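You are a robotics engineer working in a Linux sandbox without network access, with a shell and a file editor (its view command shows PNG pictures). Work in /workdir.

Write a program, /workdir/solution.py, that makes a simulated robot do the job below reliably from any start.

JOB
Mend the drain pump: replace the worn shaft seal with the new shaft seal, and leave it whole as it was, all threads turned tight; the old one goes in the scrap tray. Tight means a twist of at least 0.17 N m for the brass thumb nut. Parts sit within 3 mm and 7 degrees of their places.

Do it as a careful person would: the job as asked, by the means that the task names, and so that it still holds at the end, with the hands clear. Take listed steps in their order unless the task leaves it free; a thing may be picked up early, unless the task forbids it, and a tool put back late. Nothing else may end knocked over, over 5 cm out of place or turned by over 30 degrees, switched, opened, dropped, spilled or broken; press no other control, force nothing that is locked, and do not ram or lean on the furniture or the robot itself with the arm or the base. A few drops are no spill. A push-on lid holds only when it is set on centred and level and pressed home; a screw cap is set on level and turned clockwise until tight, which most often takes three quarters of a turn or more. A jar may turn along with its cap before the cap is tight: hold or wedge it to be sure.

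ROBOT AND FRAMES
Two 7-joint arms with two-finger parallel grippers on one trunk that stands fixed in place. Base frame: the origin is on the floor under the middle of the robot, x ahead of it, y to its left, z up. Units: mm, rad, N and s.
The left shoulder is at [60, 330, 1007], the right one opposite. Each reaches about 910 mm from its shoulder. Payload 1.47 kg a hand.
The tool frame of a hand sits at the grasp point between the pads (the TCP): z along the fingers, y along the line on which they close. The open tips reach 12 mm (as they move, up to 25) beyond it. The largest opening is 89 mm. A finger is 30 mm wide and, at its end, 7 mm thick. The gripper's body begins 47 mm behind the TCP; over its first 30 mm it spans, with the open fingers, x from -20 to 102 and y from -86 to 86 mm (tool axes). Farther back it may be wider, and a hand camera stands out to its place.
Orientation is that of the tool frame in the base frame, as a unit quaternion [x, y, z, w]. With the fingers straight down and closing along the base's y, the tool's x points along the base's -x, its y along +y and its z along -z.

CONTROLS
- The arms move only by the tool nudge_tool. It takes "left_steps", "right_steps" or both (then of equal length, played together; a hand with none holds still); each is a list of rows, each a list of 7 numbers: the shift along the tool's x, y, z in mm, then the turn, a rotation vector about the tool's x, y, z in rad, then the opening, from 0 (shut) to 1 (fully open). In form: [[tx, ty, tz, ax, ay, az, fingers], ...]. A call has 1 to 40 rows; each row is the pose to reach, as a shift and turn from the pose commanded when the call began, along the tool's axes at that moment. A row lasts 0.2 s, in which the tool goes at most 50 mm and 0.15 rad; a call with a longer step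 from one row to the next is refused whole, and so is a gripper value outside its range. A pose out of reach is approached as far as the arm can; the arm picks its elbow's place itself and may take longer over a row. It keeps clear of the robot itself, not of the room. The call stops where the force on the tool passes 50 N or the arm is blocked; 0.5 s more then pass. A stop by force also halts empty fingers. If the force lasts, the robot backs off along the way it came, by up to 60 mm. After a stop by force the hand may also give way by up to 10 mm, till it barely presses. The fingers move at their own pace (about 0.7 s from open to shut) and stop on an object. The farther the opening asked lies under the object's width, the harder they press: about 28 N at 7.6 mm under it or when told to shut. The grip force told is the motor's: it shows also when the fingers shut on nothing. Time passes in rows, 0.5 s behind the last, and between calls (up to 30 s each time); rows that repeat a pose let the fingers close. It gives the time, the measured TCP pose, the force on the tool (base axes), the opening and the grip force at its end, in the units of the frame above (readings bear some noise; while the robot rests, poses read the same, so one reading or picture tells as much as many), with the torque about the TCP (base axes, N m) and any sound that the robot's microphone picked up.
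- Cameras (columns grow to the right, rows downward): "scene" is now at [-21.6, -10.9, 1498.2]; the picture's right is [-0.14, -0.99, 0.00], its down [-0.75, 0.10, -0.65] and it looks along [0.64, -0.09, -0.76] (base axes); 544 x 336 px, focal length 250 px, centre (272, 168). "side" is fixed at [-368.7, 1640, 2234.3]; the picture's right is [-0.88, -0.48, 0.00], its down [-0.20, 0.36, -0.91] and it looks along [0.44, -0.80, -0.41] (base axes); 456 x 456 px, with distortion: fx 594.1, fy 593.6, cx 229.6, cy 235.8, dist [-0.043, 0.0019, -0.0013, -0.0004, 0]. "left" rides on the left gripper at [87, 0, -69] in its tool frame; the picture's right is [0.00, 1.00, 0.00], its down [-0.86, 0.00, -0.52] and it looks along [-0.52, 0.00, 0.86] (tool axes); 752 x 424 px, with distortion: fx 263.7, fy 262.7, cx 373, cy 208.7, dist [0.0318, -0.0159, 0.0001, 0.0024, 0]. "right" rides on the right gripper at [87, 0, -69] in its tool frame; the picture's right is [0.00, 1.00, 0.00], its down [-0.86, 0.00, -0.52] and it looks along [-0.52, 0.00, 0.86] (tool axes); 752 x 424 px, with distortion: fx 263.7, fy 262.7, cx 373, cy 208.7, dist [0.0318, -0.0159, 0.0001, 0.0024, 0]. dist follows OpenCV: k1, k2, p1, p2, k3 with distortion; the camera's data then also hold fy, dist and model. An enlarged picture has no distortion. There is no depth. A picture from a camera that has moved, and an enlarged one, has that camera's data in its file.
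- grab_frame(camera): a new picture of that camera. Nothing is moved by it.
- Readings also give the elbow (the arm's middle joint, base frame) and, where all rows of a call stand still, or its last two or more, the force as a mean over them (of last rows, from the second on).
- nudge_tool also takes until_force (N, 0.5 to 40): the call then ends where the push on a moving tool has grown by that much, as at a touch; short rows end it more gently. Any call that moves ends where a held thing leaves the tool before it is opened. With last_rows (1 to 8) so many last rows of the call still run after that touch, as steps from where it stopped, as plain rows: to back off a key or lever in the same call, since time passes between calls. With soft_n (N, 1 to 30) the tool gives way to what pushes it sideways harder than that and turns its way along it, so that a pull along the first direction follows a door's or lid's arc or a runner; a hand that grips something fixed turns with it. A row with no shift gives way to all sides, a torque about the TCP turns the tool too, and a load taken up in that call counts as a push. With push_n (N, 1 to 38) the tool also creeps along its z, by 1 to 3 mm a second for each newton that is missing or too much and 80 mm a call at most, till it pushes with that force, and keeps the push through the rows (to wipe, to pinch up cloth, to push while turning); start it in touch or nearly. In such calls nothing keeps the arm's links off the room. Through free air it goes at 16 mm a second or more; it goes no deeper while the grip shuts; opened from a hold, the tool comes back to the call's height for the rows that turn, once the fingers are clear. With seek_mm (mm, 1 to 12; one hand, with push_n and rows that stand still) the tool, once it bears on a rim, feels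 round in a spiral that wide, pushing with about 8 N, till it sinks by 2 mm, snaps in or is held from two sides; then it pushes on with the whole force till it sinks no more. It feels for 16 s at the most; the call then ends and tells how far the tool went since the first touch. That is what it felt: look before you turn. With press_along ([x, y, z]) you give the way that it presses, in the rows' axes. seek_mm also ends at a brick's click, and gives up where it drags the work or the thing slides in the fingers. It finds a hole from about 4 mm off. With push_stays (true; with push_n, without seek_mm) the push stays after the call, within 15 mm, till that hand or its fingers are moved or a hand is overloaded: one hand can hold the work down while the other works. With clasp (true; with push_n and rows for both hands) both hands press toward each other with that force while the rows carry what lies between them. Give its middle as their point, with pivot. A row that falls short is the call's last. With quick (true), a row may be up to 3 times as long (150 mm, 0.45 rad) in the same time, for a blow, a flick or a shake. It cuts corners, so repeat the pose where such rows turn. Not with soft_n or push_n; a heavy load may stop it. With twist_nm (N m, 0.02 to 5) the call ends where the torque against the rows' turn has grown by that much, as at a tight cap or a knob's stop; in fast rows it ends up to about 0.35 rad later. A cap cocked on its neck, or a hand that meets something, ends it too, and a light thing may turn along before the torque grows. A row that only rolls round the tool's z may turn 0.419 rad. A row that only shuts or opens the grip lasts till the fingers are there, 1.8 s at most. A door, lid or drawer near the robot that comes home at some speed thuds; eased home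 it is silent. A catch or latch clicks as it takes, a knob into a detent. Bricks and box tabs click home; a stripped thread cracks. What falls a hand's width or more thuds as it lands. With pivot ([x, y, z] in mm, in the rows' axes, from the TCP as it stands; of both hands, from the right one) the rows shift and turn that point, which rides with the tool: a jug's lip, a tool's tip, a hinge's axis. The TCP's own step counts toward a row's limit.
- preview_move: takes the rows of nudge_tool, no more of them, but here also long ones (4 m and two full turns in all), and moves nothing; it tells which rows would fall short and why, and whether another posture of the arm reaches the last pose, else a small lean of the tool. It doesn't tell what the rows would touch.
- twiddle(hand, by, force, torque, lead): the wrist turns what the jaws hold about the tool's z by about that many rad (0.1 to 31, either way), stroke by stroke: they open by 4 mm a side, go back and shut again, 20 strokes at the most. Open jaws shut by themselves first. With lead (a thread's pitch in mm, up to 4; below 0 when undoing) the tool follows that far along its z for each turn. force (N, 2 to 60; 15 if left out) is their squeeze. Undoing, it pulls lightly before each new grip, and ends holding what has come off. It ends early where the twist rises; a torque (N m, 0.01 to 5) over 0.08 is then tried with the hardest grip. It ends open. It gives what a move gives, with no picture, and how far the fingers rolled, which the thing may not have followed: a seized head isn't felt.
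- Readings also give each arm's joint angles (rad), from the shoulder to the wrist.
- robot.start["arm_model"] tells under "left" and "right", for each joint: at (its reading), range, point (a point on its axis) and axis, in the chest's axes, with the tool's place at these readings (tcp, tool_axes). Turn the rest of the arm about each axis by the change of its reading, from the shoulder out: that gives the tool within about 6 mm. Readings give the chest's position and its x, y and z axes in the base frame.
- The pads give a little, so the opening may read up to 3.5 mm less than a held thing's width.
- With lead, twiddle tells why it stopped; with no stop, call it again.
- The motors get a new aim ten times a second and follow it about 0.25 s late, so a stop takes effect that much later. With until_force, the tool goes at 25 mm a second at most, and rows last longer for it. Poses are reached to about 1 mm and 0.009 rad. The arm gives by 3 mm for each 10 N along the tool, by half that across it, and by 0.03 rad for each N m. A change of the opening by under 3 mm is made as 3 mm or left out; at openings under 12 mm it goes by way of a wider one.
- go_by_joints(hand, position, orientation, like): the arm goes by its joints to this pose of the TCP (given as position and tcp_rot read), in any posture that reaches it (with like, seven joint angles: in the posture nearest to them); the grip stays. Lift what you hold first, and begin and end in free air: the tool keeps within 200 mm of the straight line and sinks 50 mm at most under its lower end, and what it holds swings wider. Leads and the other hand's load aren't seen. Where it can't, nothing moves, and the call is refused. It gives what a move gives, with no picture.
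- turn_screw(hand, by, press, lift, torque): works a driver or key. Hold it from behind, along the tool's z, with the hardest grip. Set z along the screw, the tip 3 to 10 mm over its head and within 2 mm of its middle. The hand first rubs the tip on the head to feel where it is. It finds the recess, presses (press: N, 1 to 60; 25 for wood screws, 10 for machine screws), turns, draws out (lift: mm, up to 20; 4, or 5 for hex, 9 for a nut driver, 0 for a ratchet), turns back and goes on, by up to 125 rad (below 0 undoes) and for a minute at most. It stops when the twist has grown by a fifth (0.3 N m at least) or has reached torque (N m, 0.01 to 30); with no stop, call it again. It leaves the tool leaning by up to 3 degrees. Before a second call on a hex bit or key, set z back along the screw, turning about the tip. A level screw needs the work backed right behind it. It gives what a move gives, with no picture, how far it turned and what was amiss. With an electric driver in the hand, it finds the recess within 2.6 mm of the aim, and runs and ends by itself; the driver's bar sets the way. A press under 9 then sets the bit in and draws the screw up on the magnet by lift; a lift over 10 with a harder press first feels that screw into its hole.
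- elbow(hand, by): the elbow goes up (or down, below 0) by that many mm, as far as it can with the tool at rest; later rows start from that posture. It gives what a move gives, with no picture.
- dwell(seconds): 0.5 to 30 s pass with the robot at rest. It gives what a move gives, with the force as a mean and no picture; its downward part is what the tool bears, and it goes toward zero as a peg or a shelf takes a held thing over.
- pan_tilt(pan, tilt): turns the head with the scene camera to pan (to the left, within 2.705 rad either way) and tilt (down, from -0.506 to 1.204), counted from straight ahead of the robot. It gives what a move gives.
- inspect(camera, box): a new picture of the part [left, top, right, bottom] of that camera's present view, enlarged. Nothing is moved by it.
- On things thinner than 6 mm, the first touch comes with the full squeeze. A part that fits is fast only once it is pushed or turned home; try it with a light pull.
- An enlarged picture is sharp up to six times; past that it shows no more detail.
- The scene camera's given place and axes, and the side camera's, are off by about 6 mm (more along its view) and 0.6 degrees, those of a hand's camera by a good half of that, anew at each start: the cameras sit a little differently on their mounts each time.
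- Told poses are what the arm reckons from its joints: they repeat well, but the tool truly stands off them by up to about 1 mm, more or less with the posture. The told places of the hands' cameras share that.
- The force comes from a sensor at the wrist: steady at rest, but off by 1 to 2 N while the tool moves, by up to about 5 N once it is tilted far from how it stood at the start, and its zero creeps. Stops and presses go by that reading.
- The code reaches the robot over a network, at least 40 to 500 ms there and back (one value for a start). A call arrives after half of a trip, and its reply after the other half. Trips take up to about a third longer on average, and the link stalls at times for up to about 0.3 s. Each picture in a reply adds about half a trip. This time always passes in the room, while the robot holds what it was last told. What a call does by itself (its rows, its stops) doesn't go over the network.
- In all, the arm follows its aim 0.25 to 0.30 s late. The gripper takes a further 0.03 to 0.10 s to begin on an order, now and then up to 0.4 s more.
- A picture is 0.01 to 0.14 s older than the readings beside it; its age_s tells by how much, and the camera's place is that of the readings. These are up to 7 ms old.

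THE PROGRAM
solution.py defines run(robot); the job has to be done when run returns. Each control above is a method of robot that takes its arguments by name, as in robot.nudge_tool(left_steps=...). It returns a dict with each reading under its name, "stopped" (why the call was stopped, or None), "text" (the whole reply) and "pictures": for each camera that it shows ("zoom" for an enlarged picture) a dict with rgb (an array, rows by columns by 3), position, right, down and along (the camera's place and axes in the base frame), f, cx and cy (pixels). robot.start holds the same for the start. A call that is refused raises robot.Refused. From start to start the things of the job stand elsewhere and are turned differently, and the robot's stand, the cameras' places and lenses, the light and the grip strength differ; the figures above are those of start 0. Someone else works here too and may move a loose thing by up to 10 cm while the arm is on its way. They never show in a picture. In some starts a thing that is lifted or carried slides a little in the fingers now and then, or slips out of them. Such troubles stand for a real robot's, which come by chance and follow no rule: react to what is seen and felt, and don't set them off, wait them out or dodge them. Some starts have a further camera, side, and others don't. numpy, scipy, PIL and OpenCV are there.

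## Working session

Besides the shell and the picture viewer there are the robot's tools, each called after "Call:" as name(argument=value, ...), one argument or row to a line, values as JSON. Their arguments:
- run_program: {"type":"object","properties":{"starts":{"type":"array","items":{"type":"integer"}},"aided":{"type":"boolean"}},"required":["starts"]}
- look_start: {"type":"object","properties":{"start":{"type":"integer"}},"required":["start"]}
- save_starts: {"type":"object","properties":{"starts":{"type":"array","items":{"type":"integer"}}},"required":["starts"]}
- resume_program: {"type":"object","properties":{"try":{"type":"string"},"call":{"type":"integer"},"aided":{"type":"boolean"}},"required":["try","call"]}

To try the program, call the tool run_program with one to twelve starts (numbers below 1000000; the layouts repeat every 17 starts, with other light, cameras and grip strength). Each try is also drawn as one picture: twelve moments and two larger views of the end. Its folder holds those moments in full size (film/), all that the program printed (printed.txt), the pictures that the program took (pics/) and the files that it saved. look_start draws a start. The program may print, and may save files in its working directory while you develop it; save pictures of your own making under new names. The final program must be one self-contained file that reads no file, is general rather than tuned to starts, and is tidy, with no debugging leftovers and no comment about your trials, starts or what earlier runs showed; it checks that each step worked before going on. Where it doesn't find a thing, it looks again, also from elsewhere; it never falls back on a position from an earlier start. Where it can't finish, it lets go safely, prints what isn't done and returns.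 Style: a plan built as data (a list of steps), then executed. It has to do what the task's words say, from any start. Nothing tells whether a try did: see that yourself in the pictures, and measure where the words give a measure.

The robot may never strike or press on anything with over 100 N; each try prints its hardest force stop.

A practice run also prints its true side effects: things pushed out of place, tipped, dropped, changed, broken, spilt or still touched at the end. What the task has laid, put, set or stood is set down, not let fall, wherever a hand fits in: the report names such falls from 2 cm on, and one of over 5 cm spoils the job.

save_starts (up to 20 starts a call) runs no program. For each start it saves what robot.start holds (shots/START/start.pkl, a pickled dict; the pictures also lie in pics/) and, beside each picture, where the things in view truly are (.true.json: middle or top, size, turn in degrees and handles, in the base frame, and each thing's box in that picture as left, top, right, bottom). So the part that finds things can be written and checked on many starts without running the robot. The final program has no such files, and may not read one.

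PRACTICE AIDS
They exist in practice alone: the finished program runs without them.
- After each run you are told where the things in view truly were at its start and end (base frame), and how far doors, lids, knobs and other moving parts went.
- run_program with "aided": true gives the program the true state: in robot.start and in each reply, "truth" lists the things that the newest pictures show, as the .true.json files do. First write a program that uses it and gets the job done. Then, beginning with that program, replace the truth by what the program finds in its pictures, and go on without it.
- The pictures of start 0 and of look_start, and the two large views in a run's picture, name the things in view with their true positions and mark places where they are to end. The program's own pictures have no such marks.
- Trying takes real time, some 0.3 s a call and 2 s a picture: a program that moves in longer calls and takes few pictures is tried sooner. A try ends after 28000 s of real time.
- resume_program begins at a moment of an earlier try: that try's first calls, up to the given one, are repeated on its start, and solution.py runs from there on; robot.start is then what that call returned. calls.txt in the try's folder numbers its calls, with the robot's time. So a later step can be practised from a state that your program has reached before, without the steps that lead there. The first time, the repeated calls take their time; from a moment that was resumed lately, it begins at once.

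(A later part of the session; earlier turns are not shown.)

View /workdir/runs/017_start8/film.png

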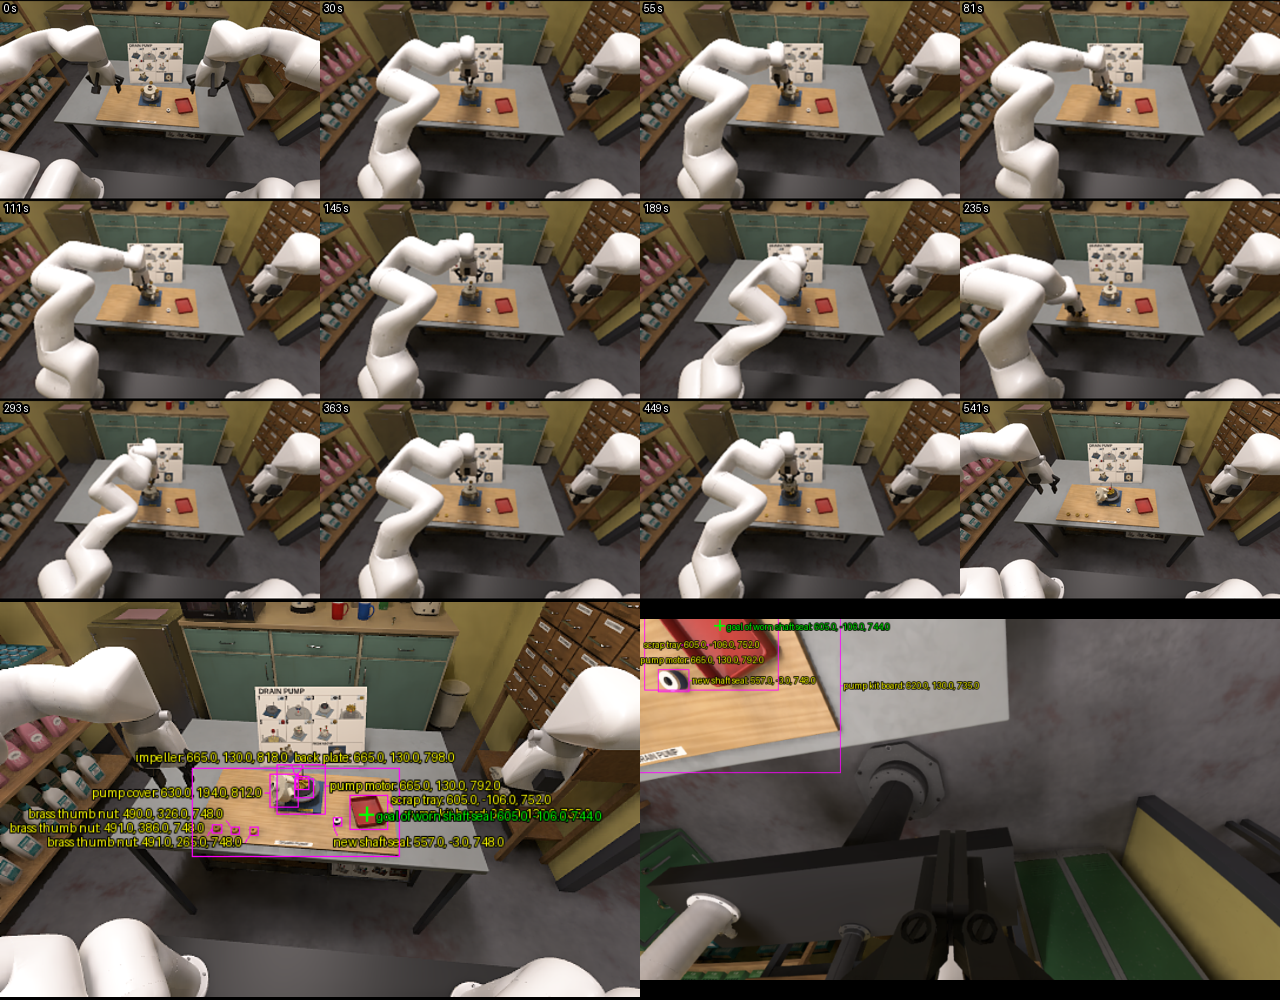

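```bash
cd /workdir && for s in 0 1 2 3 4 5 6 7 8 9 10 11; do echo "== $s pump shares: $(grep '< fit locate_pump' runs/017_start$s/log.txt | awk '{printf "%s ", $NF}')"; done; for s in 0 1 3 4 5 6 7 10 11; do echo "== $s"; grep '< fit sits_true' runs/017_start$s/log.txt | sed 's/.*by //' | tr '\n' ';'; echo; done; sed -n 495,516p runs/017_start9/log.txt | cut -c1-220; grep -h "TRUTH" runs/017_start8/log.txt | tail -1
```

```text
== 0 pump shares: 0.43 0.26 0.35 0.28 0.39 0.21 0.32 0.29 0.41 0.26 0.35 0.30 0.26 0.34 0.31 0.24 0.37 0.36 0.31 0.27 0.39 0.31 0.25 0.36 0.24 0.35 0.23 0.31 0.39 0.44 0.39 0.43 
== 1 pump shares: 0.47 0.28 0.36 0.28 0.35 0.33 0.32 0.37 0.31 0.34 0.33 0.31 0.30 0.30 0.35 0.32 0.30 0.30 0.33 0.46 0.47 0.44 0.47 
== 2 pump shares: 0.47 0.32 0.32 0.35 0.37 0.36 0.30 0.35 0.34 0.35 0.39 0.35 
== 3 pump shares: 0.52 0.38 0.37 0.33 0.38 0.32 0.38 0.42 0.35 0.40 0.39 0.38 0.34 0.34 0.34 0.35 0.50 0.52 0.50 0.52 
== 4 pump shares: 0.61 0.38 0.36 0.31 0.36 0.40 0.41 0.37 0.39 0.39 0.38 0.46 0.36 0.42 0.40 0.44 0.55 0.54 0.51 0.49 
== 5 pump shares: 0.58 0.40 0.39 0.44 0.36 0.43 0.38 0.41 0.45 0.42 0.44 0.49 0.44 0.38 0.37 0.36 0.38 0.52 0.54 0.48 0.53 
== 6 pump shares: 0.56 0.38 0.32 0.37 0.39 0.38 0.37 0.39 0.31 0.38 0.40 0.39 0.37 0.38 0.39 0.34 0.50 0.54 0.55 0.51 
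== 7 pump shares: 0.58 0.30 0.39 0.31 0.35 0.37 0.40 0.41 0.37 0.38 0.35 0.39 0.40 0.33 0.40 0.33 0.33 0.34 0.52 0.50 0.52 0.49 
== 8 pump shares: 0.51 0.21 0.37 0.32 0.32 0.31 0.31 0.32 0.30 
== 9 pump shares: 0.60 0.26 0.44 0.38 0.37 0.41 0.42 0.45 0.41 
== 10 pump shares: 0.56 0.39 0.32 0.27 0.43 0.41 0.37 0.43 0.33 0.41 0.44 0.39 0.42 0.40 0.25 0.43 0.34 0.38 0.57 0.56 0.55 0.52 
== 11 pump shares: 0.58 0.33 0.30 0.36 0.36 0.40 0.38 0.40 0.30 0.38 0.39 0.42 0.44 0.34 0.34 0.34 0.38 0.52 0.57 0.56 0.54 
== 0
[0.56 0.09 0.  ] 0.00 share 0.80;[0.74 0.01 0.  ] 0.00 share 0.64;[0.07 0.02 0.  ] 0.03 share 0.65;[0.54 0.03 0.  ] 0.00 share 0.74;[0.43 0.22 0.  ] -0.03 share 0.50;[ 0.38 -0.09  0.  ] 0.00 share 0.86;[0.04 0.23 0.  ] 0.00 share 0.78;[ 0.31 -0.14  0.  ] 0.00 share 0.87;
== 1
[0.26 0.21 0.  ] 0.00 share 0.87;[0.16 0.2  0.  ] 0.00 share 0.59;[-0.36  0.11  0.  ] 0.13 share 0.69;[0.2  0.31 0.  ] 0.00 share 0.67;[0.01 0.08 0.  ] -0.08 share 0.46;[0.11 0.13 0.  ] 0.00 share 0.88;[0.07 0.18 0.  ] 0.00 share 0.88;[ 0.88 -0.01  0.  ] 0.00 share 0.88;
== 3
[0.43 0.13 0.  ] 0.00 share 0.90;[0.68 0.05 0.  ] 0.00 share 0.66;[-0.05  0.02  0.  ] -0.04 share 0.65;[0.07 0.   0.  ] 0.00 share 0.81;[-0.2   0.15  0.  ] 0.04 share 0.54;[-0.1   0.15  0.  ] 0.00 share 0.90;[0.11 0.01 0.  ] 0.00 share 0.86;[-0.24  0.1   0.  ] 0.00 share 0.86;
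== 4
[-0.69  0.08  0.  ] 0.00 share 0.93;[0.34 0.16 0.  ] 0.00 share 0.72;[-0.54  0.21  0.  ] -0.30 share 0.77;[0.12 0.09 0.  ] 0.00 share 0.80;[-0.02 -0.08  0.  ] 0.12 share 0.67;[ 0.04 -0.    0.  ] 0.00 share 0.90;[-0.6   0.53  0.  ] 0.00 share 0.91;[-0.37  0.3   0.  ] 0.00 share 0.80;
== 5
[-0.53  0.1   0.  ] 0.00 share 0.91;[0.24 0.01 0.  ] 0.00 share 0.72;[-0.52  0.08  0.  ] 0.28 share 0.72;[0.94 0.13 0.  ] 0.00 share 0.82;[-0.24  0.25  0.  ] -0.05 share 0.61;[-0.21  0.11  0.  ] 0.00 share 0.81;[-0.1  0.1  0. ] 0.00 share 0.95;[-0.25 -0.01  0.  ] 0.00 share 0.88;
== 6
[ 0.02 -0.07  0.  ] 0.00 share 0.93;[-0.09 -0.17  0.  ] 0.00 share 0.69;[-0.19 -0.13  0.  ] -0.07 share 0.74;[-0.03 -0.09  0.  ] 0.00 share 0.84;[-0.75  0.02  0.  ] 0.27 share 0.59;[-0.61  0.15  0.  ] 0.00 share 0.86;[-0.92  0.32  0.  ] 0.00 share 0.88;[-0.98  0.31  0.  ] 0.00 share 0.92;
== 7
[-0.4  -0.04  0.  ] 0.00 share 0.94;[0.2 0.1 0. ] 0.00 share 0.71;[0.03 0.01 0.  ] -0.07 share 0.72;[0.07 0.06 0.  ] 0.00 share 0.75;[0.17 0.   0.  ] 0.07 share 0.60;[-0.27  0.13  0.  ] 0.00 share 0.90;[-0.57  0.27  0.  ] 0.00 share 0.85;[ 0.25 -0.02  0.  ] 0.00 share 0.88;
== 10
[-0.12  0.27  0.  ] 0.00 share 0.89;[0.15 0.17 0.  ] 0.00 share 0.74;[0.42 0.18 0.  ] -0.11 share 0.75;[0.4  0.23 0.  ] 0.00 share 0.84;[-0.14  0.22  0.  ] -0.11 share 0.59;[-0.04  0.09  0.  ] 0.00 share 0.85;[-0.28  0.21  0.  ] 0.00 share 0.85;[0.05 0.02 0.  ] 0.00 share 0.85;
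== 11
[-0.31 -0.05  0.  ] 0.00 share 0.91;[ 0.43 -0.03  0.  ] 0.00 share 0.67;[0.62 0.02 0.  ] -0.06 share 0.74;[-0.02  0.03  0.  ] 0.00 share 0.76;[-0.15  0.04  0.  ] -0.02 share 0.64;[-0.04  0.08  0.  ] 0.00 share 0.86;[ 0.23 -0.12  0.  ] 0.00 share 0.83;[-0.13 -0.08  0.  ] 0.00 share 0.83;
  634.9   #379 l 12 [ 0.04  0.03 28.    0.    0.    0.    0.  ] {'until_force': '3'} p [523.8  88.6 771.2] F [-0.34  0.09  0.22] Tz 0.01 w 26.0 ff 27.8 roll 13 stopped in row 8 (left hand): the force on the tool changed 
  636.1   #380 l 3 [0.  0.  1.5 0.  0.  0.  0. ]  p [524.   88.5 771.2] F [-0.78  0.34  2.22] Tz 0.02 w 26.0 ff 27.7 roll 13 
  637.4   #381 l 3 [ 0.29  0.4  -1.5   0.    0.    0.    0.  ]  p [523.8  88.6 771.2] F [-0.24  0.07  0.55] Tz 0.01 w 26.0 ff 27.8 roll 13 
  638.8   #382 l 3 [0.   0.   0.   0.   0.   0.   0.47]  p [523.9  88.6 771.2] F [-0.26  0.09 -0.06] Tz 0.01 w 41.9 ff 0.1 roll 13 
  640.3   #383 l 4 [  -0.18   -0.12 -116.9    -0.     -0.      0.      0.47]  p [523.7  88.9 888.3] F [-0.24  0.09 -0.08] Tz 0.0 w 41.9 ff 0.1 roll 20 
  640.3 STEP scrap worn seal call 383
  640.3 > find worn seal right
  640.3 > unpin 
  643.1   #384 l 10 [ -91.52 -302.55 -148.12   -0.      0.     -0.15    0.47]  p [ 429.1  390.7 1036. ] F [-0.24 -0.01 -0.08] Tz 0.01 w 41.9 ff 0.1 roll 18 
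  646.4   #385 r 13 [ -18.95 -445.12  148.56    0.      0.     -0.89    0.47]  p [481.7  53.1 887.9] F [ 1.24  0.91 -0.78] Tz 0.01 w 41.5 ff 0.0 roll -26 
  646.4   #386 grab_frame right tcp [481.7  53.1 887.9] mount [ 0.04 -0.9   2.97  0.    0.    0.  ] 
  646.4   TRUTH new seal [571, 19, 748] y105 t0; back plate [613, 250, 750] y-90 t0; impeller [617, 352, 750] y-90 t0; pump cover [739, 326, 770] y-90 t0; impeller cap [689, 215, 746] y-89 t0; nut [539, 337, 748] y-19 t0
  646.4   #387 inspect right tcp [481.7  53.1 887.9] mount [ 0.04 -0.9   2.97  0.    0.    0.  ] [315, 36, 435, 156]
  646.4 < spot_parts - Place([522.96  89.1  737.1 ],360.55) 14 = ((Place([523.09  88.18 737.1 ],0.00),0.93))
  646.4 < find worn seal right = Place([523.09  88.18 737.1 ],0.00)
  646.4 > grip right worn seal Place([523.09  88.18 737.1 ],0.00) 222.07 0
  646.4 > unpin 
  647.8   #388 r 3 [54.25  1.7  -0.3  -0.    0.    0.    0.54]  p [520.4  83.9 888.8] F [ 1.44  0.81 -0.28] Tz 0.0 w 47.7 ff 0.1 roll -33 
  648.6   #389 r 2 [ 4.87 -1.38  0.71  0.   -0.    0.    0.54]  p [519.7  84.3 888. ] F [ 1.04  0.51 -1.08] Tz 0.0 w 47.7 ff 0.0 roll -33 
  649.5   #390 r 2 [ 5.12 -0.61 -0.08  0.01 -0.    0.    0.54]  p [519.7  84.3 888.1] F [ 1.14  0.51 -1.18] Tz 0.01 w 47.7 ff 0.2 roll -33 
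  650.4   #391 r 2 [ 5.12 -0.61  0.02  0.01 -0.    0.    0.54]  p [520.8  84.3 888.1] F [ 1.24  0.61 -1.08] Tz 0.0 w 47.7 ff 0.1 roll -33 
  650.4 TROUBLE Trouble('the right hand cannot get to [523.  88. 888.]') at [('scrap', 1128), ('pick', 859), ('grip', 827), ('hover', 672), ('travel', 533)]
  528.2   TRUTH new seal [557, -3, 748] y0 t0; back plate [665, 130, 798] y-90 t0; impeller [665, 130, 818] y-90 t0; pump cover [630, 195, 812] y-59 t58; impeller cap [665, 130, 835] y-91 t0; nut [491, 386, 748] y-135 t0; nut [491, 265, 748] y-140 t0; nut [490, 326, 748] y-130 t0; pump motor [665, 130, 792] y-90 t0; scrap tray [605, -106, 752] y-166 t0
```

```bash
cd /workdir && cat > tmp/lg.py <<'E'
import sys,re
# lg.py run start "step words" [occurrence] : prints the log of a step compactly
run,st,step=sys.argv[1:4]; occ=int(sys.argv[4]) if len(sys.argv)>4 else 0
L=open(f'/workdir/runs/{run}_start{st}/log.txt').read().splitlines()
idx=[i for i,l in enumerate(L) if 'STEP' in l]+[len(L)]
hits=[k for k,i in enumerate(idx[:-1]) if step in L[i]]
k=hits[occ]
for l in L[idx[k]:idx[k+1]]:
    if 'TRUTH' in l or 'unpin' in l or 'grab_frame' in l or 'inspect' in l: continue
    l=re.sub(r'\s+',' ',l); l=l.replace("{'until_force': ","{u").replace("{'twist_nm': ","{tw").replace("stopped in row","STOP").replace('(left hand): ','').replace('-0. ','0 ').replace(' 0. ',' 0 ').replace(' 0. ',' 0 ').replace('the force on the tool','F').replace('[ ','[').replace(' ]',']')
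    l=re.sub(r' ff [\d.]+','',l)
    print(l[:175])
E
python3 tmp/lg.py 017 9 "measure pump" | tail -9; python3 tmp/lg.py 017 4 "take off impeller"; python3 tmp/lg.py 017 5 "take off impeller" | tail -22;  grep -h "< touch_top" runs/017_start*/log.txt | grep " 25 25 " | cut -c1-100
```

```text
 27.4 #16 l 13 [-4.17 18.59 34.24 0 0 1.57 0.18] p [713.7 79.9 883.1] F [0.1 -0.1 0.2] Tz 0.0 w 16.7 roll 13 
 28.5 #17 l 2 [0 0.02 -12.7 0 0 0 0.18] p [713.8 79.9 895.3] F [0.2 0 0] Tz 0.0 w 16.7 roll 14 
 29.7 #18 l 3 [0. 0 0 0 0 0 0.18] p [713.7 79.9 895.3] F [0.19 -0.02 0.01] Tz 0.0 w 16.7 roll 14 
 32.4 #19 l 21 [0.09 -0.05 50.07 0 0 0 0.18] {u'3'} p [714. 80.1 876.1] F [0.01 -0.18 0.59] Tz 0.0 w 16.7 roll 13 STOP 10 F changed by as much as 
 33.7 #20 l 3 [0 0 1.5 0 0 0 0.18] p [714. 80.1 876.1] F [-0.01 -0.3 1.82] Tz 0.01 w 16.4 roll 13 
 34.9 #21 l 3 [0 0.1 1. 0 0 0 0.18] p [714. 80.1 876.1] F [-0.19 -0.26 3.64] Tz 0.02 w 16.7 roll 13 
 34.9 < touch_top [713.75 79.87 845.01] 25 25 16 3 = 6.09
 36.1 #22 l 3 [0.23 -0.33 -2.5 0 0 0 0.18] p [713.9 80.1 876.1] F [0.37 -0.35 1.24] Tz 0.0 w 16.7 roll 13 
 37.2 #23 l 2 [-0.02 0.01 -12. 0 0 0 0.18] p [714.5 80.2 887.8] F [0.31 -0.08 -0.01] Tz 0.0 w 16.7 roll 14 
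 459.5 STEP take off impeller call 229
 459.5 > pin 
 459.5 > locate_pump 
 461.5 #230 l 5 [8.14 134.56 -32.79 0 0 0 1.] p [599. 131.3 922.9] F [0.36 0.2 -0.19] Tz -0.01 w 88.9 roll 14 
 461.5 < fit locate_pump from Place([615.7 132.26 739.6],0.06) by [-0.44 -0.69 0] -0.01 share 0.40
 461.5 < pump Place([615.26 131.58 739.6],0.05)
 461.5 < lean [615.26 131.58 807.6] 892.60 55.80 = 0
 461.5 > grip left impeller Place([615.26 131.58 807.6],0.05) 180.05 0
 463.7 #233 l 2 [15.67 0.01 32.64 0 0 0 0.79] p [615.4 131.7 890.] F [0.16 -0.1 -0.19] Tz 0.0 w 69.6 roll 12 
 464.9 #234 l 2 [-0.08 0.1 33. 0 0 0 0.79] p [615.7 131.6 857.] F [-0.14 -0.1 -0.09] Tz 0.01 w 69.6 roll 11 
 466.2 #235 l 3 [0. 0 0 0 0 0 0.79] p [615.7 131.7 857.] F [-0.02 -0.11 -0.13] Tz 0.01 w 69.6 roll 11 
 468.4 #236 l 7 [-0.17 0.04 25.89 0 0 0 0.79] {u'6'} p [615.2 131.6 831.] F [-0.02 0.01 0.24] Tz 0.01 w 69.6 roll 10 
 470.0 #237 l 3 [0. 0 0 0 0 0 0.] p [615.2 131.6 831.3] F [0.11 0.08 0.15] Tz -0.01 w 55.6 roll 10 
 470.0 < grip left impeller Place([615.26 131.58 807.6],0.05) 180.05 0 = True
 471.4 #238 l 3 [0.04 -0.03 -4.5 0 0 0 0] p [615.2 131.6 831.3] F [4.14 -1.16 -6.73] Tz 0.01 w 55.6 roll 10 
 472.8 #239 l 3 [1.45 0.4 -4.5 0 0 0 0] p [614.8 131.5 831.8] F [3.88 -0.69 -12.41] Tz 0.02 w 55.6 roll 10 
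 474.1 #240 l 3 [1.36 0.24 -4.5 0 0 0 0] p [615.5 131.8 838.3] F [-2.14 -0.01 -12.17] Tz 0.0 w 55.6 roll 10 
 475.5 #241 l 3 [-0.74 0 -4.5 0 0 0 0] p [615.6 131.5 842.6] F [-2.94 0.67 -13.59] Tz 0.01 w 55.6 roll 10 
 476.9 #242 l 3 [-1.02 -0.24 -4.5 0 0 0 0] p [615.9 131.5 852.1] F [-3.1 0.89 -8.61] Tz 0.01 w 55.6 roll 11 
 478.3 #243 l 3 [-1.08 -0.32 -4.5 0 0 0 0] p [615.1 131.7 854.4] F [1.21 0.49 -10.84] Tz -0.01 w 55.6 roll 11 
 479.9 #244 l 3 [0.43 -0.18 -4.5 0 0 0 0] p [615.8 131.6 863.5] F [0.13 0.06 -0.4] Tz 0.0 w 55.6 roll 11 
 481.2 #245 l 3 [0.05 -0.03 -4.5 0 0 0 0] p [615.8 131.4 867.5] F [0.07 0.07 -0.19] Tz 0.0 w 55.6 roll 11 
 482.4 #246 l 2 [0.03 -0.03 -25.23 0 0 0 0] p [615.2 131.4 893.] F [0.18 0.21 -0.36] Tz 0.01 w 55.6 roll 12 
 482.4 < free_spot left impeller 180.05 = [520. 403.49 739.6]
 482.4 > set_down left [520. 403.49 739.6] 180.05
 485.1 #247 l 9 [-95.68 -271.85 -0.02 0 0 0 0] p [520.1 403.7 891.6] F [0.38 0.01 -0.16] Tz 0.0 w 55.6 roll -12 
 486.7 #248 l 4 [-0.15 0.16 112.55 0 0 0 0] p [519.9 403. 779.1] F [-0.02 -0.09 0.24] Tz 0.0 w 55.6 roll -23 
 488.1 #249 l 3 [0. 0 0 0 0 0 0.] p [520.2 403.3 779.2] F [-0.04 -0.07 0.21] Tz 0.0 w 55.6 roll -23 
 490.7 #250 l 12 [0 0 27.89 0 0 0 0] {u'3'} p [520.7 403.3 763.6] F [0.02 0.38 0.13] Tz 0.01 w 55.6 roll -24 STOP 9 F changed by as much as w
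 492.1 #251 l 3 [0 0 1.5 0 0 0 0] p [520.8 403.2 763.5] F [-0.41 -0.06 2.37] Tz 0.01 w 55.6 roll -24 
 493.4 #252 l 3 [0.88 0.02 -1.4 0 0 0 0] p [520.7 403.3 763.6] F [0.26 0.13 0.42] Tz 0.0 w 55.6 roll -24 
 495.0 #253 l 3 [0. 0 0 0 0 0 0.79] p [521.3 403.3 763.6] F [0.16 0.08 -0.1] Tz 0.01 w 70.3 roll -24 
 496.8 #254 l 5 [0.02 0 -127.1 0 0 0 0.79] p [521.2 403.4 890.2] F [0.12 0.08 -0.37] Tz 0.0 w 70.3 roll -12 
 434.1 #228 l 5 [9.97 135.15 -32.85 0 0 0 1.] p [650.4 129.9 924.2] F [0.16 -0.11 0.19] Tz -0.01 w 88.9 roll 8 
 434.1 < fit locate_pump from Place([665.3 130.28 740.7],-0.39) by [-0.17 0.05 0] 0.06 share 0.43
 434.1 < pump Place([665.13 130.33 740.7],-0.33)
 434.1 < lean [665.13 130.33 808.7] 893.70 55.80 = 0
 434.1 > grip left impeller Place([665.13 130.33 808.7],-0.33) 179.67 0
 435.8 #231 l 2 [14.81 -0.32 32.71 0 0 0 0.79] p [665.3 130.1 891.8] F [0.06 -0.01 0.19] Tz -0.02 w 69.7 roll 7 
 437.1 #232 l 2 [-0.09 -0.06 33.27 0 0 0 0.79] p [665.2 130.2 858.4] F [0.36 -0.31 -0.01] Tz -0.01 w 69.7 roll 6 
 438.3 #233 l 3 [0. 0 0 0 0 0 0.79] p [665.3 130.3 858.6] F [0.18 -0.03 0.25] Tz -0.01 w 69.7 roll 6 
 440.4 #234 l 7 [-0.03 -0.02 25.98 0 0 0 0.79] {u'6'} p [665.3 130.3 832.1] F [0.18 -0.08 -0.36] Tz -0.01 w 69.7 roll 6 
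 441.9 #235 l 3 [0. 0 0 0 0 0 0.] p [665.4 130.2 832.5] F [0 0.02 -0.26] Tz 0.01 w 55.6 roll 6 
 441.9 < grip left impeller Place([665.13 130.33 808.7],-0.33) 179.67 0 = True
 443.1 #236 l 3 [0 -0.01 -4.5 0 0 0 0] p [665.4 130.2 832.5] F [3.66 -0.9 -6.54] Tz 0.01 w 55.6 roll 6 
 444.4 #237 l 3 [1.29 0.3 -4.5 0 0 0 0] p [665.1 130.3 832.6] F [4.76 -1.65 -12.69] Tz 0.01 w 55.6 roll 6 
 445.6 #238 l 3 [1.51 0.57 -4.5 0 0 0 0] p [665.4 130. 837.3] F [-1.18 0.2 -15.98] Tz 0.0 w 55.6 roll 6 
 446.9 #239 l 3 [-0.41 -0.07 -4.5 0 0 0 0] p [666. 130.1 841.5] F [-2.3 0.01 -17.04] Tz -0.01 w 55.6 roll 6 
 448.2 #240 l 3 [-0.8 0 -4.5 0 0 0 0] p [665.9 130.2 847.4] F [-0.85 0.1 -16.56] Tz 0.0 w 55.6 roll 6 
 450.3 #241 l 3 [-0.3 -0.04 -4.5 0 0 0 0] p [670.3 128.3 873.8] F [-0.38 0.23 -13.75] Tz -0.01 w 55.6 roll 7 
 451.5 #242 l 3 [-0.14 -0.08 4.5 0 0 0 0] p [667.2 128.3 860.9] F [-1.86 0.28 3.19] Tz 0.0 w 55.6 roll 7 
 453.6 #243 l 3 [0.95 1.32 -5.93 0 0 0 0] p [667.2 128.3 860.7] F [0.06 0.11 -0.46] Tz 0.0 w 55.6 roll 7 
 455.1 #244 l 3 [0. 0 0 0 0 0 0.79] p [667.2 128.3 860.8] F [0.07 -0.12 -0.24] Tz 0.0 w 70.5 roll 7 
 456.2 #245 l 2 [0.02 -0.02 -30.8 0 0 0 0.79] p [667. 128.4 892.8] F [-0.22 -0.08 -0.26] Tz 0.0 w 70.5 roll 7 
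 456.2 TROUBLE Trouble('the impeller does not come off') at [('take_off', 1108)]
   34.5 < touch_top [664.82  29.95 846.4 ] 25 25 16 3 = 7.50
   37.8 < touch_top [715.27 131.69 852.14] 25 25 16 3 = 1.76
   39.6 < touch_top [664.73 130.21 851.87] 25 25 16 3 = 2.03
   36.6 < touch_top [665.09 180.39 850.9 ] 25 25 16 3 = 3.10
   35.7 < touch_top [664.78 -20.19 858.73] 25 25 16 3 = -4.63
   35.7 < touch_top [615.14 179.31 857.15] 25 25 16 3 = -2.65
   37.3 < touch_top [615.05 131.22 847.45] 25 25 16 3 = 6.15
   35.4 < touch_top [664.99 129.39 849.55] 25 25 16 3 = 5.15
   42.3 < touch_top [615.11 -20.1  861.89] 25 25 16 3 = -7.79
   38.1 < touch_top [714.68 129.33 850.93] 25 25 16 3 = 2.47
   34.0 < touch_top [664.88 129.45 853.31] 25 25 16 3 = 0.59
   34.9 < touch_top [713.75  79.87 845.01] 25 25 16 3 = 6.09
```

```bash
cd /workdir && for s in 9 1 7 4; do echo "== $s"; grep -A4 "> set_down" runs/017_start$s/log.txt | grep -E "set_down|until_force" | sed -E 's/.*set_down (.*)/\1/; s/.* p (\[[^]]*\]).*/     \1/' | paste - - ; grep -B1 "< grip" runs/017_start$s/log.txt | grep -v "^--" | sed -E 's/.*< grip (.*) Place.*/\1/; s/.* p (\[[^]]*\]).* w ([0-9.]+).*/\1 w \2/' | paste - - | head -9; done; grep -m3 TRUTH runs/017_start9/log.txt | tail -1; grep -E "calibrate|spot_pump|fit survey" runs/017_start9/log.txt | cut -c1-200
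```

```text
== 9
left [538.45 214.69 737.1 ] 180.10	     [539.1 214.8 764.4]
left [538.   274.91 737.1 ] 179.88	     [537.8 274.7 764.7]
left [537.91 334.91 737.1 ] 180.07	     [531.7 336.1 768.5]
left [740.8  326.04 737.1 ] 180.54	     [740.1 325.3 806.2]
left [686.78 214.86 737.1 ] 180.50	     [686.6 214.2 763.7]
left [614.92 351.8  737.1 ] 180.64	     [615.9 351.6 762.2]
left [611.24 249.6  737.1 ] 180.55	     [611.5 249.8 770.8]
left [522.96  89.1  737.1 ] 180.51	     [523.8  88.6 771.2]
[690.2 129.9 856.6] w 24.5	left left nut
[690.   30.6 857.1] w 24.8	left right nut
[762.   82.5 859.9] w 24.5	left far nut
[711.6  81.  859.6] w 34.1	left cover
[712.8  80.8 852.1] w 18.0	left cap
[713.2  80.7 829.5] w 55.5	left impeller
[712.7  81.  817.8] w 41.9	left back plate
[713.4  80.7 818. ] w 26.0	left worn seal
== 1
left [539.98 266.2  739.9 ] 180.32	     [540.  266.1 767.9]
left [538.21 327.15 739.9 ] 180.41	     [538.7 327.5 767.9]
left [538.26 387.7  739.9 ] 180.30	left [742.4 379.  739.9] 180.61
     [742.1 378.7 806.7]	left [688.98 268.63 739.9 ] 180.62
     [689.5 268.1 766.9]	left [617.09 404.59 739.9 ] 180.64
     [617.8 404.5 764.3]	left [620.3 303.6 739.9] 179.25
     [622.1 303.3 773. ]	left [528.7  145.03 739.9 ] 179.22
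     [529.  144.9 772.6]	right [ 761.19 -113.42  743.9 ] 197.16
[692.7 181.3 860. ] w 24.4	left left nut
[691.6  82.3 859.6] w 24.8	left right nut
[762.9 134.3 862.5] w 24.1	left far nut
[714.9 133.5 860.6] w 34.0	left cover
[715.4 133.  855.1] w 18.2	left cap
[715.5 133.3 832. ] w 55.4	left impeller
[718.8 132.2 820.8] w 41.9	left back plate
[718.2 132.1 820.4] w 26.1	left worn seal
[524.6 141.7 774.5] w 25.1	right worn seal
== 7
left [539.53 264.05 739.4 ] 180.07	     [540.1 264.1 766.1]
left [537.98 324.57 739.4 ] 180.11	     [538.7 324.3 766.9]
left [536.69 384.01 739.4 ] 180.38	     [530.4 384.5 770.7]
left [740.4  374.88 739.4 ] 180.61	     [741.6 374.3 806. ]
left [687.24 264.54 739.4 ] 180.40	     [687.8 264.9 766.3]
left [617.07 402.15 739.4 ] 180.37	     [617.7 401.7 764.3]
left [616.94 299.35 739.4 ] 179.85	     [617.6 299.4 772.7]
left [526.19 139.74 739.4 ] 179.87	     [527.2 139.4 771.9]
right [666.88 -80.04 743.4 ] 172.37	
[691.6 179.3 859. ] w 24.5	left left nut
[690.7  80.  858.5] w 24.8	left right nut
[762.5 131.4 862.1] w 23.9	left far nut
[713.3 129.7 859.7] w 34.0	left cover
[713.4 130.5 854.8] w 18.0	left cap
[714.  130.8 831. ] w 55.6	left impeller
[716.5 129.1 820.3] w 41.9	left back plate
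[716.6 128.9 819.5] w 25.9	left worn seal
[527.2 138.4 771.9] w 25.2	right worn seal
== 4
left [440.35 266.41 739.6 ] 179.94	     [440.6 266.6 767.2]
left [440.08 326.47 739.6 ] 179.99	     [440.9 326.5 766.8]
left [439.71 386.24 739.6 ] 180.10	     [440.7 386.6 767.6]
left [645.19 376.51 739.6 ] 179.99	     [645.9 376.5 806.6]
left [590.06 266.74 739.6 ] 180.06	     [590.9 266.4 766.3]
left [520.   403.49 739.6 ] 180.05	     [520.7 403.3 763.6]
left [515.47 301.37 739.6 ] 179.99	     [516.7 301.2 772.5]
left [425.44 141.6  739.6 ] 180.05	     [426.4 141.4 772. ]
left [591.61 -60.45 743.6 ] 210.05	     [579.4 -67.2 777.4]
[592.3 181.2 859.6] w 24.1	left left nut
[592.6  81.6 859.2] w 24.8	left right nut
[670.  131.7 859.7] w 24.5	left far nut
[615.1 131.1 860.5] w 33.9	left cover
[615.6 131.6 854.6] w 17.8	left cap
[615.2 131.6 831.3] w 55.6	left impeller
[615.7 131.1 820.4] w 42.0	left back plate
[615.5 131.4 820.1] w 25.9	left worn seal
[426.2 140.1 771.9] w 25.2	left worn seal
   20.0   TRUTH new seal [571, 19, 748] y105 t0; back plate [715, 80, 798] y-90 t0; impeller [715, 80, 818] y-90 t0; pump cover [711, 80, 824] y-90 t0; impeller cap [715, 80, 835] y-90 t0; nut [770, 80, 840] y-90 t0; nut [692, 130, 840] y-90 t0; nut [692, 30, 840] y-90 t0; pump motor [715, 80, 792] y-90 t0; scrap tray [710, -113, 752] y63 t0
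   12.1 < spot_pump [640.  60. 740.] range(695, 790, 15) = (Place([713.77  76.89 731.01],-0.11),0.35)
   23.5 < calibrate Place([713.77  76.89 731.01],-0.11) = ([-4.06 -1.21 -1.65 -0.01  0.39  0.06],Place([713.75  79.87 731.01],0.12),0.55)
   43.6 < fit survey from Place([713.75  80.87 737.1 ],0.12) by [-0.53 -1.25  3.05] -0.12 share 0.43
```

```bash
cd /workdir && python3 tmp/lg.py 017 1 "put on impeller" | tail -32; python3 tmp/lg.py 017 1 "put on cap" | tail -32
```

```text
 854.2 #515 l 3 [1.52 0.86 4.5 0 0 0 0] p [718.5 132.2 855.2] F [-0.98 0.1 8.21] Tz 0.0 w 55.4 roll 9 
 855.5 #516 l 3 [-0.34 -0.03 4.5 0 0 0 0] p [718.5 132.2 855.2] F [-4.32 1.02 13.86] Tz 0.0 w 55.4 roll 9 
 856.8 #517 l 3 [-1.5 -0.33 2.76 0 0 0 0] p [718.4 132.2 855.] F [-1.45 0.64 16.13] Tz 0.01 w 55.4 roll 9 
 858.1 #518 l 3 [-0.51 -0.22 1.25 0 0 0 0] p [718.4 132.2 854.9] F [-1.99 0.89 17.52] Tz 0.01 w 55.4 roll 9 
 859.7 #519 l 4 [3.16 0.44 -14.21 0 0 0 0] p [718.7 132.1 854.9] F [0.82 -0.92 0.94] Tz 0.0 w 55.4 roll 9 
 861.2 #520 l 3 [0. 0 0 0 0 0 0.79] p [718.7 132.1 854.9] F [0.43 -0.08 0.13] Tz 0.01 w 70.3 roll 9 
 862.4 #521 l 2 [-0.06 -0.02 -36. 0 0 0 0.79] p [718.4 132.6 891.8] F [0.54 0.12 0.06] Tz 0.0 w 70.3 roll 9 
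 862.4 > press_home impeller 23.30
 862.4 > touch_top [717.72 133.18 827.9] 33.30 5 12 22
 862.4 < lean [717.72 133.18 827.9] 890.90 12 3 = 0
 863.5 #522 l 2 [-0.69 -0.86 0.26 0 0 0 0.14] p [718.2 132.8 891.] F [0.14 0.22 0.16] Tz 0.0 w 11.9 roll 9 
 864.6 #523 l 2 [-0.12 -0.1 4.72 0 0 0 0.14] p [717.7 133.2 886.] F [0.34 0.22 -0.24] Tz 0.01 w 11.9 roll 9 
 865.9 #524 l 3 [0. 0 0 0 0 0 0.14] p [717.9 133.3 886.2] F [0.33 0.13 -0.22] Tz 0.0 w 11.9 roll 9 
 867.9 #525 l 16 [0 -0.03 38.26 0 0 0 0.14] {u'3'} p [718.3 133.6 876.4] F [-0.09 0.19 0.78] Tz 0.0 w 11.9 roll 9 STOP 6 F changed by as much as w
 869.2 #526 l 3 [0 0 1.5 0 0 0 0.14] p [718.3 133.6 876.4] F [-0.31 0.13 2.07] Tz -0.01 w 11.6 roll 9 
 870.5 #527 l 3 [-0.11 -0.05 4.5 0 0 0 0.14] p [718.2 133.6 876.3] F [-0.27 0.3 7.92] Tz -0.01 w 11.6 roll 9 
 871.9 #528 l 3 [-0.1 -0.11 4.5 0 0 0 0.14] p [718.2 133.5 876.2] F [-2.49 0.84 12.8] Tz -0.01 w 11.6 roll 9 
 873.2 #529 l 3 [-0.88 -0.29 4.5 0 0 0 0.14] p [718.2 133.3 875.9] F [-3.26 1.47 17.53] Tz 0.0 w 11.9 roll 9 
 874.5 #530 l 3 [-1.15 -0.5 2.98 0 0 0 0.14] p [717.8 133.1 873.5] F [-2.5 0.38 17.92] Tz 0.0 w 11.6 roll 9 
 875.8 #531 l 3 [-0.88 -0.12 2.72 0 0 0 0.14] p [717.8 133.1 870.9] F [-1.5 -0.03 17.55] Tz 0.0 w 11.6 roll 9 
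 877.1 #532 l 3 [-0.52 0.02 2.97 0 0 0 0.14] p [717.4 133.3 868.4] F [-0.27 0.14 17.53] Tz 0.01 w 11.9 roll 9 
 878.5 #533 l 3 [-0.1 -0.05 2.98 0 0 0 0.14] p [717.3 133.4 866.] F [-0.25 0.43 17.87] Tz 0.0 w 11.9 roll 9 
 879.8 #534 l 3 [-0.09 -0.15 2.75 0 0 0 0.14] p [717.1 133.2 862.6] F [0.23 0.22 17.85] Tz 0.0 w 11.9 roll 9 
 881.1 #535 l 3 [0.08 -0.08 2.77 0 0 0 0.14] p [717.5 133.1 859.4] F [-0.17 0.18 17.68] Tz 0.0 w 11.9 roll 9 
 882.5 #536 l 3 [-0.06 -0.06 2.88 0 0 0 0.14] p [717.7 133.1 857.1] F [-0.53 0.37 17.91] Tz 0.0 w 11.9 roll 9 
 883.8 #537 l 3 [-0.19 -0.13 2.73 0 0 0 0.14] p [717.5 133.2 854.7] F [-0.41 0.29 17.98] Tz 0.0 w 11.9 roll 9 
 885.1 #538 l 3 [-0.14 -0.1 2.68 0 0 0 0.14] p [717.5 133.5 852.8] F [-0.75 -0.56 19.71] Tz -0.01 w 11.9 roll 8 
 886.4 #539 l 3 [-0.26 0.2 1.53 0 0 0 0.14] p [717.6 133.3 852.7] F [-1.27 0.24 20.86] Tz 0.0 w 11.9 roll 8 
 887.7 #540 l 3 [-0.45 -0.08 1. 0 0 0 0.14] p [717.5 133.3 852.7] F [0.44 0.21 21.51] Tz 0.0 w 11.9 roll 8 
 887.7 < touch_top [717.72 133.18 827.9] 33.30 5 12 22 = -0.20
 889.3 #541 l 4 [4.61 1.38 -19.28 0 0 0 0.14] p [717.1 133.5 853.1] F [1.07 -0.05 1.38] Tz 0.0 w 11.9 roll 9 
 890.6 #542 l 2 [0 0.03 -38.2 0 0 0 0.14] p [717.8 133.3 890.8] F [0.21 -0.31 0.18] Tz 0.0 w 11.9 roll 10 
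 908.8 #559 l 3 [0. 0 0 0 0 0 0.] p [718.8 132.7 874.] F [-0.04 -0.37 -0.03] Tz 0.01 w 17.5 roll 10 
 910.0 #560 l 2 [-0.11 -0.03 5.15 0 0 0 0] p [718.9 132.8 868.6] F [0.28 0.38 0.1] Tz 0.01 w 17.5 roll 10 
 912.3 #561 l 4 [0.05 0 9.03 0 0 0 0] {u'3'} p [718.9 132.1 859.6] F [0.48 -1.92 -0.6] Tz 0.01 w 17.5 roll 9 
 913.9 #562 l 4 [0.05 0 8. 0 0 0 0] {u'3'} p [718.9 132.1 856.8] F [-0.22 -1.22 0] Tz 0.01 w 17.5 roll 9 STOP 4 F changed by as much as w
 915.3 #563 l 3 [0.01 0 1.5 0 0 0 0] p [718.9 132.1 856.7] F [-0.83 -1.86 2.39] Tz 0.01 w 17.5 roll 9 
 916.6 #564 l 3 [-0.25 0.66 4.5 0 0 0 0] p [719.1 131.9 856.6] F [-3.47 -0.32 7.6] Tz 0.01 w 17.5 roll 9 
 917.9 #565 l 3 [-1.19 0.13 4.51 0 0 0 0] p [718.9 132. 856.6] F [-1.53 -0.22 11.17] Tz 0.01 w 17.5 roll 9 
 919.2 #566 l 3 [-0.51 0.09 4.5 0 0 0 0] p [718.9 131.8 856.5] F [-5.25 0.85 17.49] Tz 0.0 w 17.5 roll 9 
 921.6 #567 l 4 [2.3 0.11 -14.71 0 0 0 0] p [719.3 131.6 856.7] F [-0.43 0.01 1.23] Tz 0.0 w 17.5 roll 9 
 923.1 #568 l 3 [0. 0 0 0 0 0 0.36] p [719.2 131.4 856.] F [0.21 0.26 0.11] Tz 0.01 w 32.0 roll 9 heard: snap
 924.4 #569 l 2 [-0.2 0 -34.4 0 0 0 0.36] p [718.9 131.2 890.7] F [0.48 0.28 0.4] Tz 0.0 w 32.0 roll 10 
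 924.4 > press_home cap 1.00
 924.4 > touch_top [718.51 132.8 840.9] 11.00 5 6 22
 924.4 < lean [718.51 132.8 840.9] 890.90 6 3 = 0
 925.5 #570 l 2 [-0.41 -1.16 -0.05 0 0.01 0 0.07] p [719.1 132.4 890.2] F [0.08 0.28 -0.2] Tz 0.01 w 5.6 roll 10 
 926.7 #571 l 2 [-0.16 -0.08 14.11 0 0 0 0.07] p [718.2 132.4 876.6] F [-0.12 -0.02 0.1] Tz 0.0 w 5.6 roll 10 
 928.0 #572 l 3 [0. 0 0 0 0 0 0.07] p [718.3 132.5 876.8] F [-0.14 -0.06 0.1] Tz 0.0 w 5.6 roll 10 
 930.0 #573 l 7 [-0.03 0.01 16. 0 0 0 0.07] {u'3'} p [718.3 132.7 867.] F [0.32 0.34 0.4] Tz 0.01 w 5.6 roll 9 STOP 7 F changed by as much as w
 931.3 #574 l 3 [0 0 1.5 0 0 0 0.07] p [718.3 132.7 866.9] F [0.1 0.45 1.75] Tz 0.01 w 5.6 roll 9 
 932.6 #575 l 3 [0.02 -0.16 4.5 0 0 0 0.07] p [718.3 132.6 866.8] F [-3.41 1.41 8.3] Tz 0.0 w 5.6 roll 9 
 934.0 #576 l 3 [-1.21 -0.47 4.5 0 0 0 0.07] p [718.2 132.8 866.7] F [-3.18 0.82 12.17] Tz 0.01 w 5.6 roll 9 
 935.3 #577 l 3 [-1.13 -0.27 4.5 0 0 0 0.07] p [718.1 132.8 866.6] F [-4.14 1.11 17.75] Tz 0.02 w 5.6 roll 9 
 936.6 #578 l 3 [-1.46 -0.37 2.83 0 0 0 0.07] p [718. 132.8 866.5] F [-3.6 1.26 19.78] Tz 0.01 w 5.6 roll 9 
 938.0 #579 l 3 [-1.27 -0.42 1.48 0 0 0 0.07] p [717.8 132.9 866.5] F [0.35 0.75 21.17] Tz 0.01 w 5.6 roll 9 
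 938.0 < touch_top [718.51 132.8 840.9] 11.00 5 6 22 = 0.88
 939.3 #580 l 3 [0.11 -0.26 4.5 0 0 0 0.07] p [717.8 133. 866.5] F [-1.94 0.51 25.97] Tz 0.02 w 5.6 roll 9 
 940.6 #581 l 3 [-0.69 -0.17 2.02 0 0 0 0.07] p [717.8 133. 866.5] F [-3.45 0.9 28.64] Tz 0.02 w 5.6 roll 9 
 942.0 #582 l 3 [-1.22 -0.3 4.5 0 0 0 0.07] p [717.7 132.7 866.7] F [-5.5 1.67 34.05] Tz 0.03 w 5.9 roll 9 
 943.3 #583 l 3 [-1.51 -0.56 1.3 0 0 0 0.07] p [717.5 133.1 866.7] F [-0.82 0.13 33.66] Tz 0.02 w 5.9 roll 9 
 944.6 #584 l 3 [-0.29 -0.04 1.56 0 0 0 0.07] p [717.5 132.9 866.7] F [-2.1 1.09 36.12] Tz 0.02 w 5.9 roll 9 
 946.6 #585 l 6 [7.69 2.85 -32.88 0 0 0 0.07] p [717.1 132.9 867.1] F [0.75 0.09 1.08] Tz 0.0 w 5.6 roll 9 
 947.9 #586 l 2 [0.05 -0.01 -24.2 0 0 0 0.07] p [718. 132.9 891.1] F [0.22 0.04 -0.3] Tz 0.01 w 5.6 roll 10 
```

```bash
cd /workdir && for s in 0 3 4 5 6 7 10 11; do echo "== $s"; python3 tmp/lg.py 017 $s "put on cap" | grep -B3 -A1 snap | sed -E 's/^ *[0-9.]+ #[0-9]+ l [0-9]+//; s/ Tz.* w / w /; s/roll -?[0-9]+//' | cut -c1-110;  python3 tmp/lg.py 017 $s "put on cap" | grep "< touch_top"; done; grep -h "< touch_top" runs/017_start*/log.txt | grep -v " 25 25 " | awk '{print $(NF-3), $NF}' | sort -s -k1,1 | awk '{a[$1]=a[$1]" "$2} END{for(k in a) print k":"a[k]}'
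```

```text
== 0
 [-0.01 0 1.5 0 0 0 0] p [664.3 31.8 855.8] F [0.02 -0.76 2.91] w 17.6  
 [-0.02 0.26 4.5 0 0 0 0] p [664.5 31.9 855.7] F [-0.5 0.1 8.2] w 17.6  
 [-0.2 -0.04 4.5 0 0 0 0] p [664.6 31.5 855.6] F [-3.47 1.33 13.24] w 17.6  
 [-1.23 -0.47 3.17 0 0 0 0] p [664.3 31.4 855.] F [-2.59 0.7 16.2] w 17.6  heard: snap
 [-0.91 -0.25 1.19 0 0 0 0] p [664.3 31.4 855.] F [-1.42 0.41 17.3] w 17.6  
 972.2 < touch_top [663.39 31.95 840.9] 10.60 5 6 22 = 0.08
== 3
 [-1.5 -0.56 4.3 0 0 0 0.07] p [615. 180.5 867.2] F [-4.77 1.28 20.68] w 6.5  
 [-1.5 -0.44 1. 0 0 0 0.07] p [614.9 180.6 867.2] F [-2.55 0.22 21.32] w 6.5  
 856.9 < touch_top [614.78 180.41 841.5] 11.50 5 6 22 = 0.98
 [-0.89 -0.07 4.5 0 0 0 0.07] p [614.6 180.6 865.8] F [-4.43 1. 27.2] w 6.5  heard: snap
 [-1.5 -0.34 1.2 0 0 0 0.07] p [614.4 180.6 865.8] F [-2.45 0.99 27.72] w 6.5  
 856.9 < touch_top [614.78 180.41 841.5] 11.50 5 6 22 = 0.98
== 4
 [0.57 -0.56 4.5 0 0 0 0] p [616.5 131.5 856.2] F [-2.67 2.04 9.72] w 17.5  
 [-0.92 -0.71 4.5 0 0 0 0] p [616.6 131.6 856.1] F [-4.42 2.01 15.6] w 17.5  
 [-1.49 -0.7 1.61 0 0 0 0] p [616.4 131.7 856.1] F [-0.88 0.75 16.63] w 17.5  
 [-0.3 -0.26 1. 0 0 0 0] p [616.1 131.7 855.2] F [-1.52 1.08 17.58] w 17.5  heard: snap
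 [3.02 1.8 -11.71 0 0 0 0] p [616.3 131.6 855.2] F [1.13 0.61 0.79] w 17.5  
 878.9 < touch_top [615.41 131.48 840.6] 10.40 5 6 22 = 0.08
== 5
 [-0.01 0 8. 0 0 0 0] {u'3'} p [665.6 131. 856.9] F [-0.14 -0.58 0.5] w 17.7  STOP 3 F changed by as much as w
 [0 0 1.5 0 0 0 0] p [665.7 130.9 856.8] F [-0.17 -0.22 2.02] w 17.7  
 [-0.07 0.08 4.5 0 0 0 0] p [665.8 130.7 856.6] F [-3.87 0.79 9.48] w 17.7  
 [-1.36 -0.27 4.5 0 0 0 0] p [665.5 130.6 855.5] F [-4.15 0.35 13.77] w 17.7  heard: snap
 [-1.46 -0.12 2.82 0 0 0 0] p [665.5 130.6 855.4] F [-3.75 0.57 16.51] w 17.7  
 888.9 < touch_top [665.19 130.84 841.7] 10.20 5 6 22 = 0.08
== 6
 [-0.93 -0.7 1.22 0 0 0 0.07] p [615.9 -18.2 866.9] F [-1.39 0.64 20.8] w 5.5  
 [-0.49 -0.22 1. 0 0 0 0.07] p [615.7 -18. 866.9] F [-0.24 0.04 21.72] w 5.5  
 953.5 < touch_top [616.09 -18.61 841.1] 11.30 5 6 22 = 1.08
 [-0.08 -0.01 4.5 0 0 0 0.07] p [615.3 -17.9 865.7] F [-3.13 1.57 27.5] w 5.5  heard: snap
 [-1.1 -0.55 1. 0 0 0 0.07] p [615.2 -17.8 865.7] F [-1.46 0.82 27.81] w 5.5  
 953.5 < touch_top [616.09 -18.61 841.1] 11.30 5 6 22 = 1.08
== 7
 [-0.62 -0.23 3.95 0 0 0 0.07] p [716.4 130. 866.1] F [-4.51 1.51 21.06] w 5.6  
 990.1 < touch_top [716.48 130.01 840.4] 11.00 5 6 22 = 0.98
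 [-1.5 -0.52 4.5 0 0 0 0.07] p [716.1 130.1 865.8] F [-2.84 0.84 26.15] w 5.6  
 [-0.99 -0.29 1.9 0 0 0 0.07] p [715.8 130.4 865.] F [-3.28 0.83 27.34] w 5.6  heard: snap
 [-1.15 -0.29 1.11 0 0 0 0.07] p [715.7 130.4 865.] F [-2.02 0.85 27.96] w 5.6  
 990.1 < touch_top [716.48 130.01 840.4] 11.00 5 6 22 = 0.98
== 10
 [-0.01 0.01 8. 0 0 0 0] {u'3'} p [665.3 130.8 856.9] F [1.48 -0.62 0.97] w 17.6  STOP 4 F changed by as much 
 [0 0 1.5 0 0 0 0] p [665.2 130.8 856.9] F [2.72 -0.63 1.42] w 17.6  
 [0.95 0.22 4.5 0 0 0 0] p [666. 130.6 856.8] F [-1.59 0.24 8.73] w 17.6  
 [-0.56 -0.07 4.5 0 0 0 0] p [665.6 130.5 855.7] F [-4.53 0.78 14.22] w 17.6  heard: snap
 [-1.5 -0.26 2.52 0 0 0 0] p [665.5 130.5 855.6] F [-4.02 0.86 16.83] w 17.6  
 936.3 < touch_top [664.43 131.17 840.9] 10.30 5 6 22 = -0.12
== 11
 [-0.09 0.05 4.5 0 0 0 0.07] p [667.5 180.1 866.9] F [-3.75 0.65 9.79] w 5.6  
 [-1.31 -0.23 4.5 0 0 0 0.07] p [667.3 180.2 866.7] F [-3.29 0.58 14.34] w 5.6  
 [-1.15 -0.2 4.5 0 0 0 0.07] p [667.3 180.2 866.6] F [-4.12 0.69 19.15] w 5.6  
 [-1.44 -0.24 1.9 0 0 0 0.07] p [667.1 180.3 866.1] F [-3.08 0.55 20.94] w 5.6  heard: snap
 [-1.08 -0.19 1. 0 0 0 0.07] p [666.8 180.4 865.7] F [-1.03 0.72 20.36] w 5.6  
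 901.0 < touch_top [666.78 180.04 841.] 11.20 5 6 22 = -0.02
3: -0.10 0.10 -1.22 -0.20 -0.30 -2.13 -0.10 0.10 0.00 0.00 -0.10 -0.10 -0.40 -0.30 0.00 0.10 0.30 0.20 -0.10 0.00 0.20 0.00 -0.10 0.00 -0.10 0.10 -1.73
6: 0.08 0.88 -0.12 -0.02 0.98 0.08 0.08 1.08 0.98
12: 0.00 -0.20 -0.40 0.20 -0.30 -0.30 -0.30 0.10 0.20
16: 0.00 -0.10 0.10 0.00 -0.10 -0.10 0.00 0.10 0.00
```

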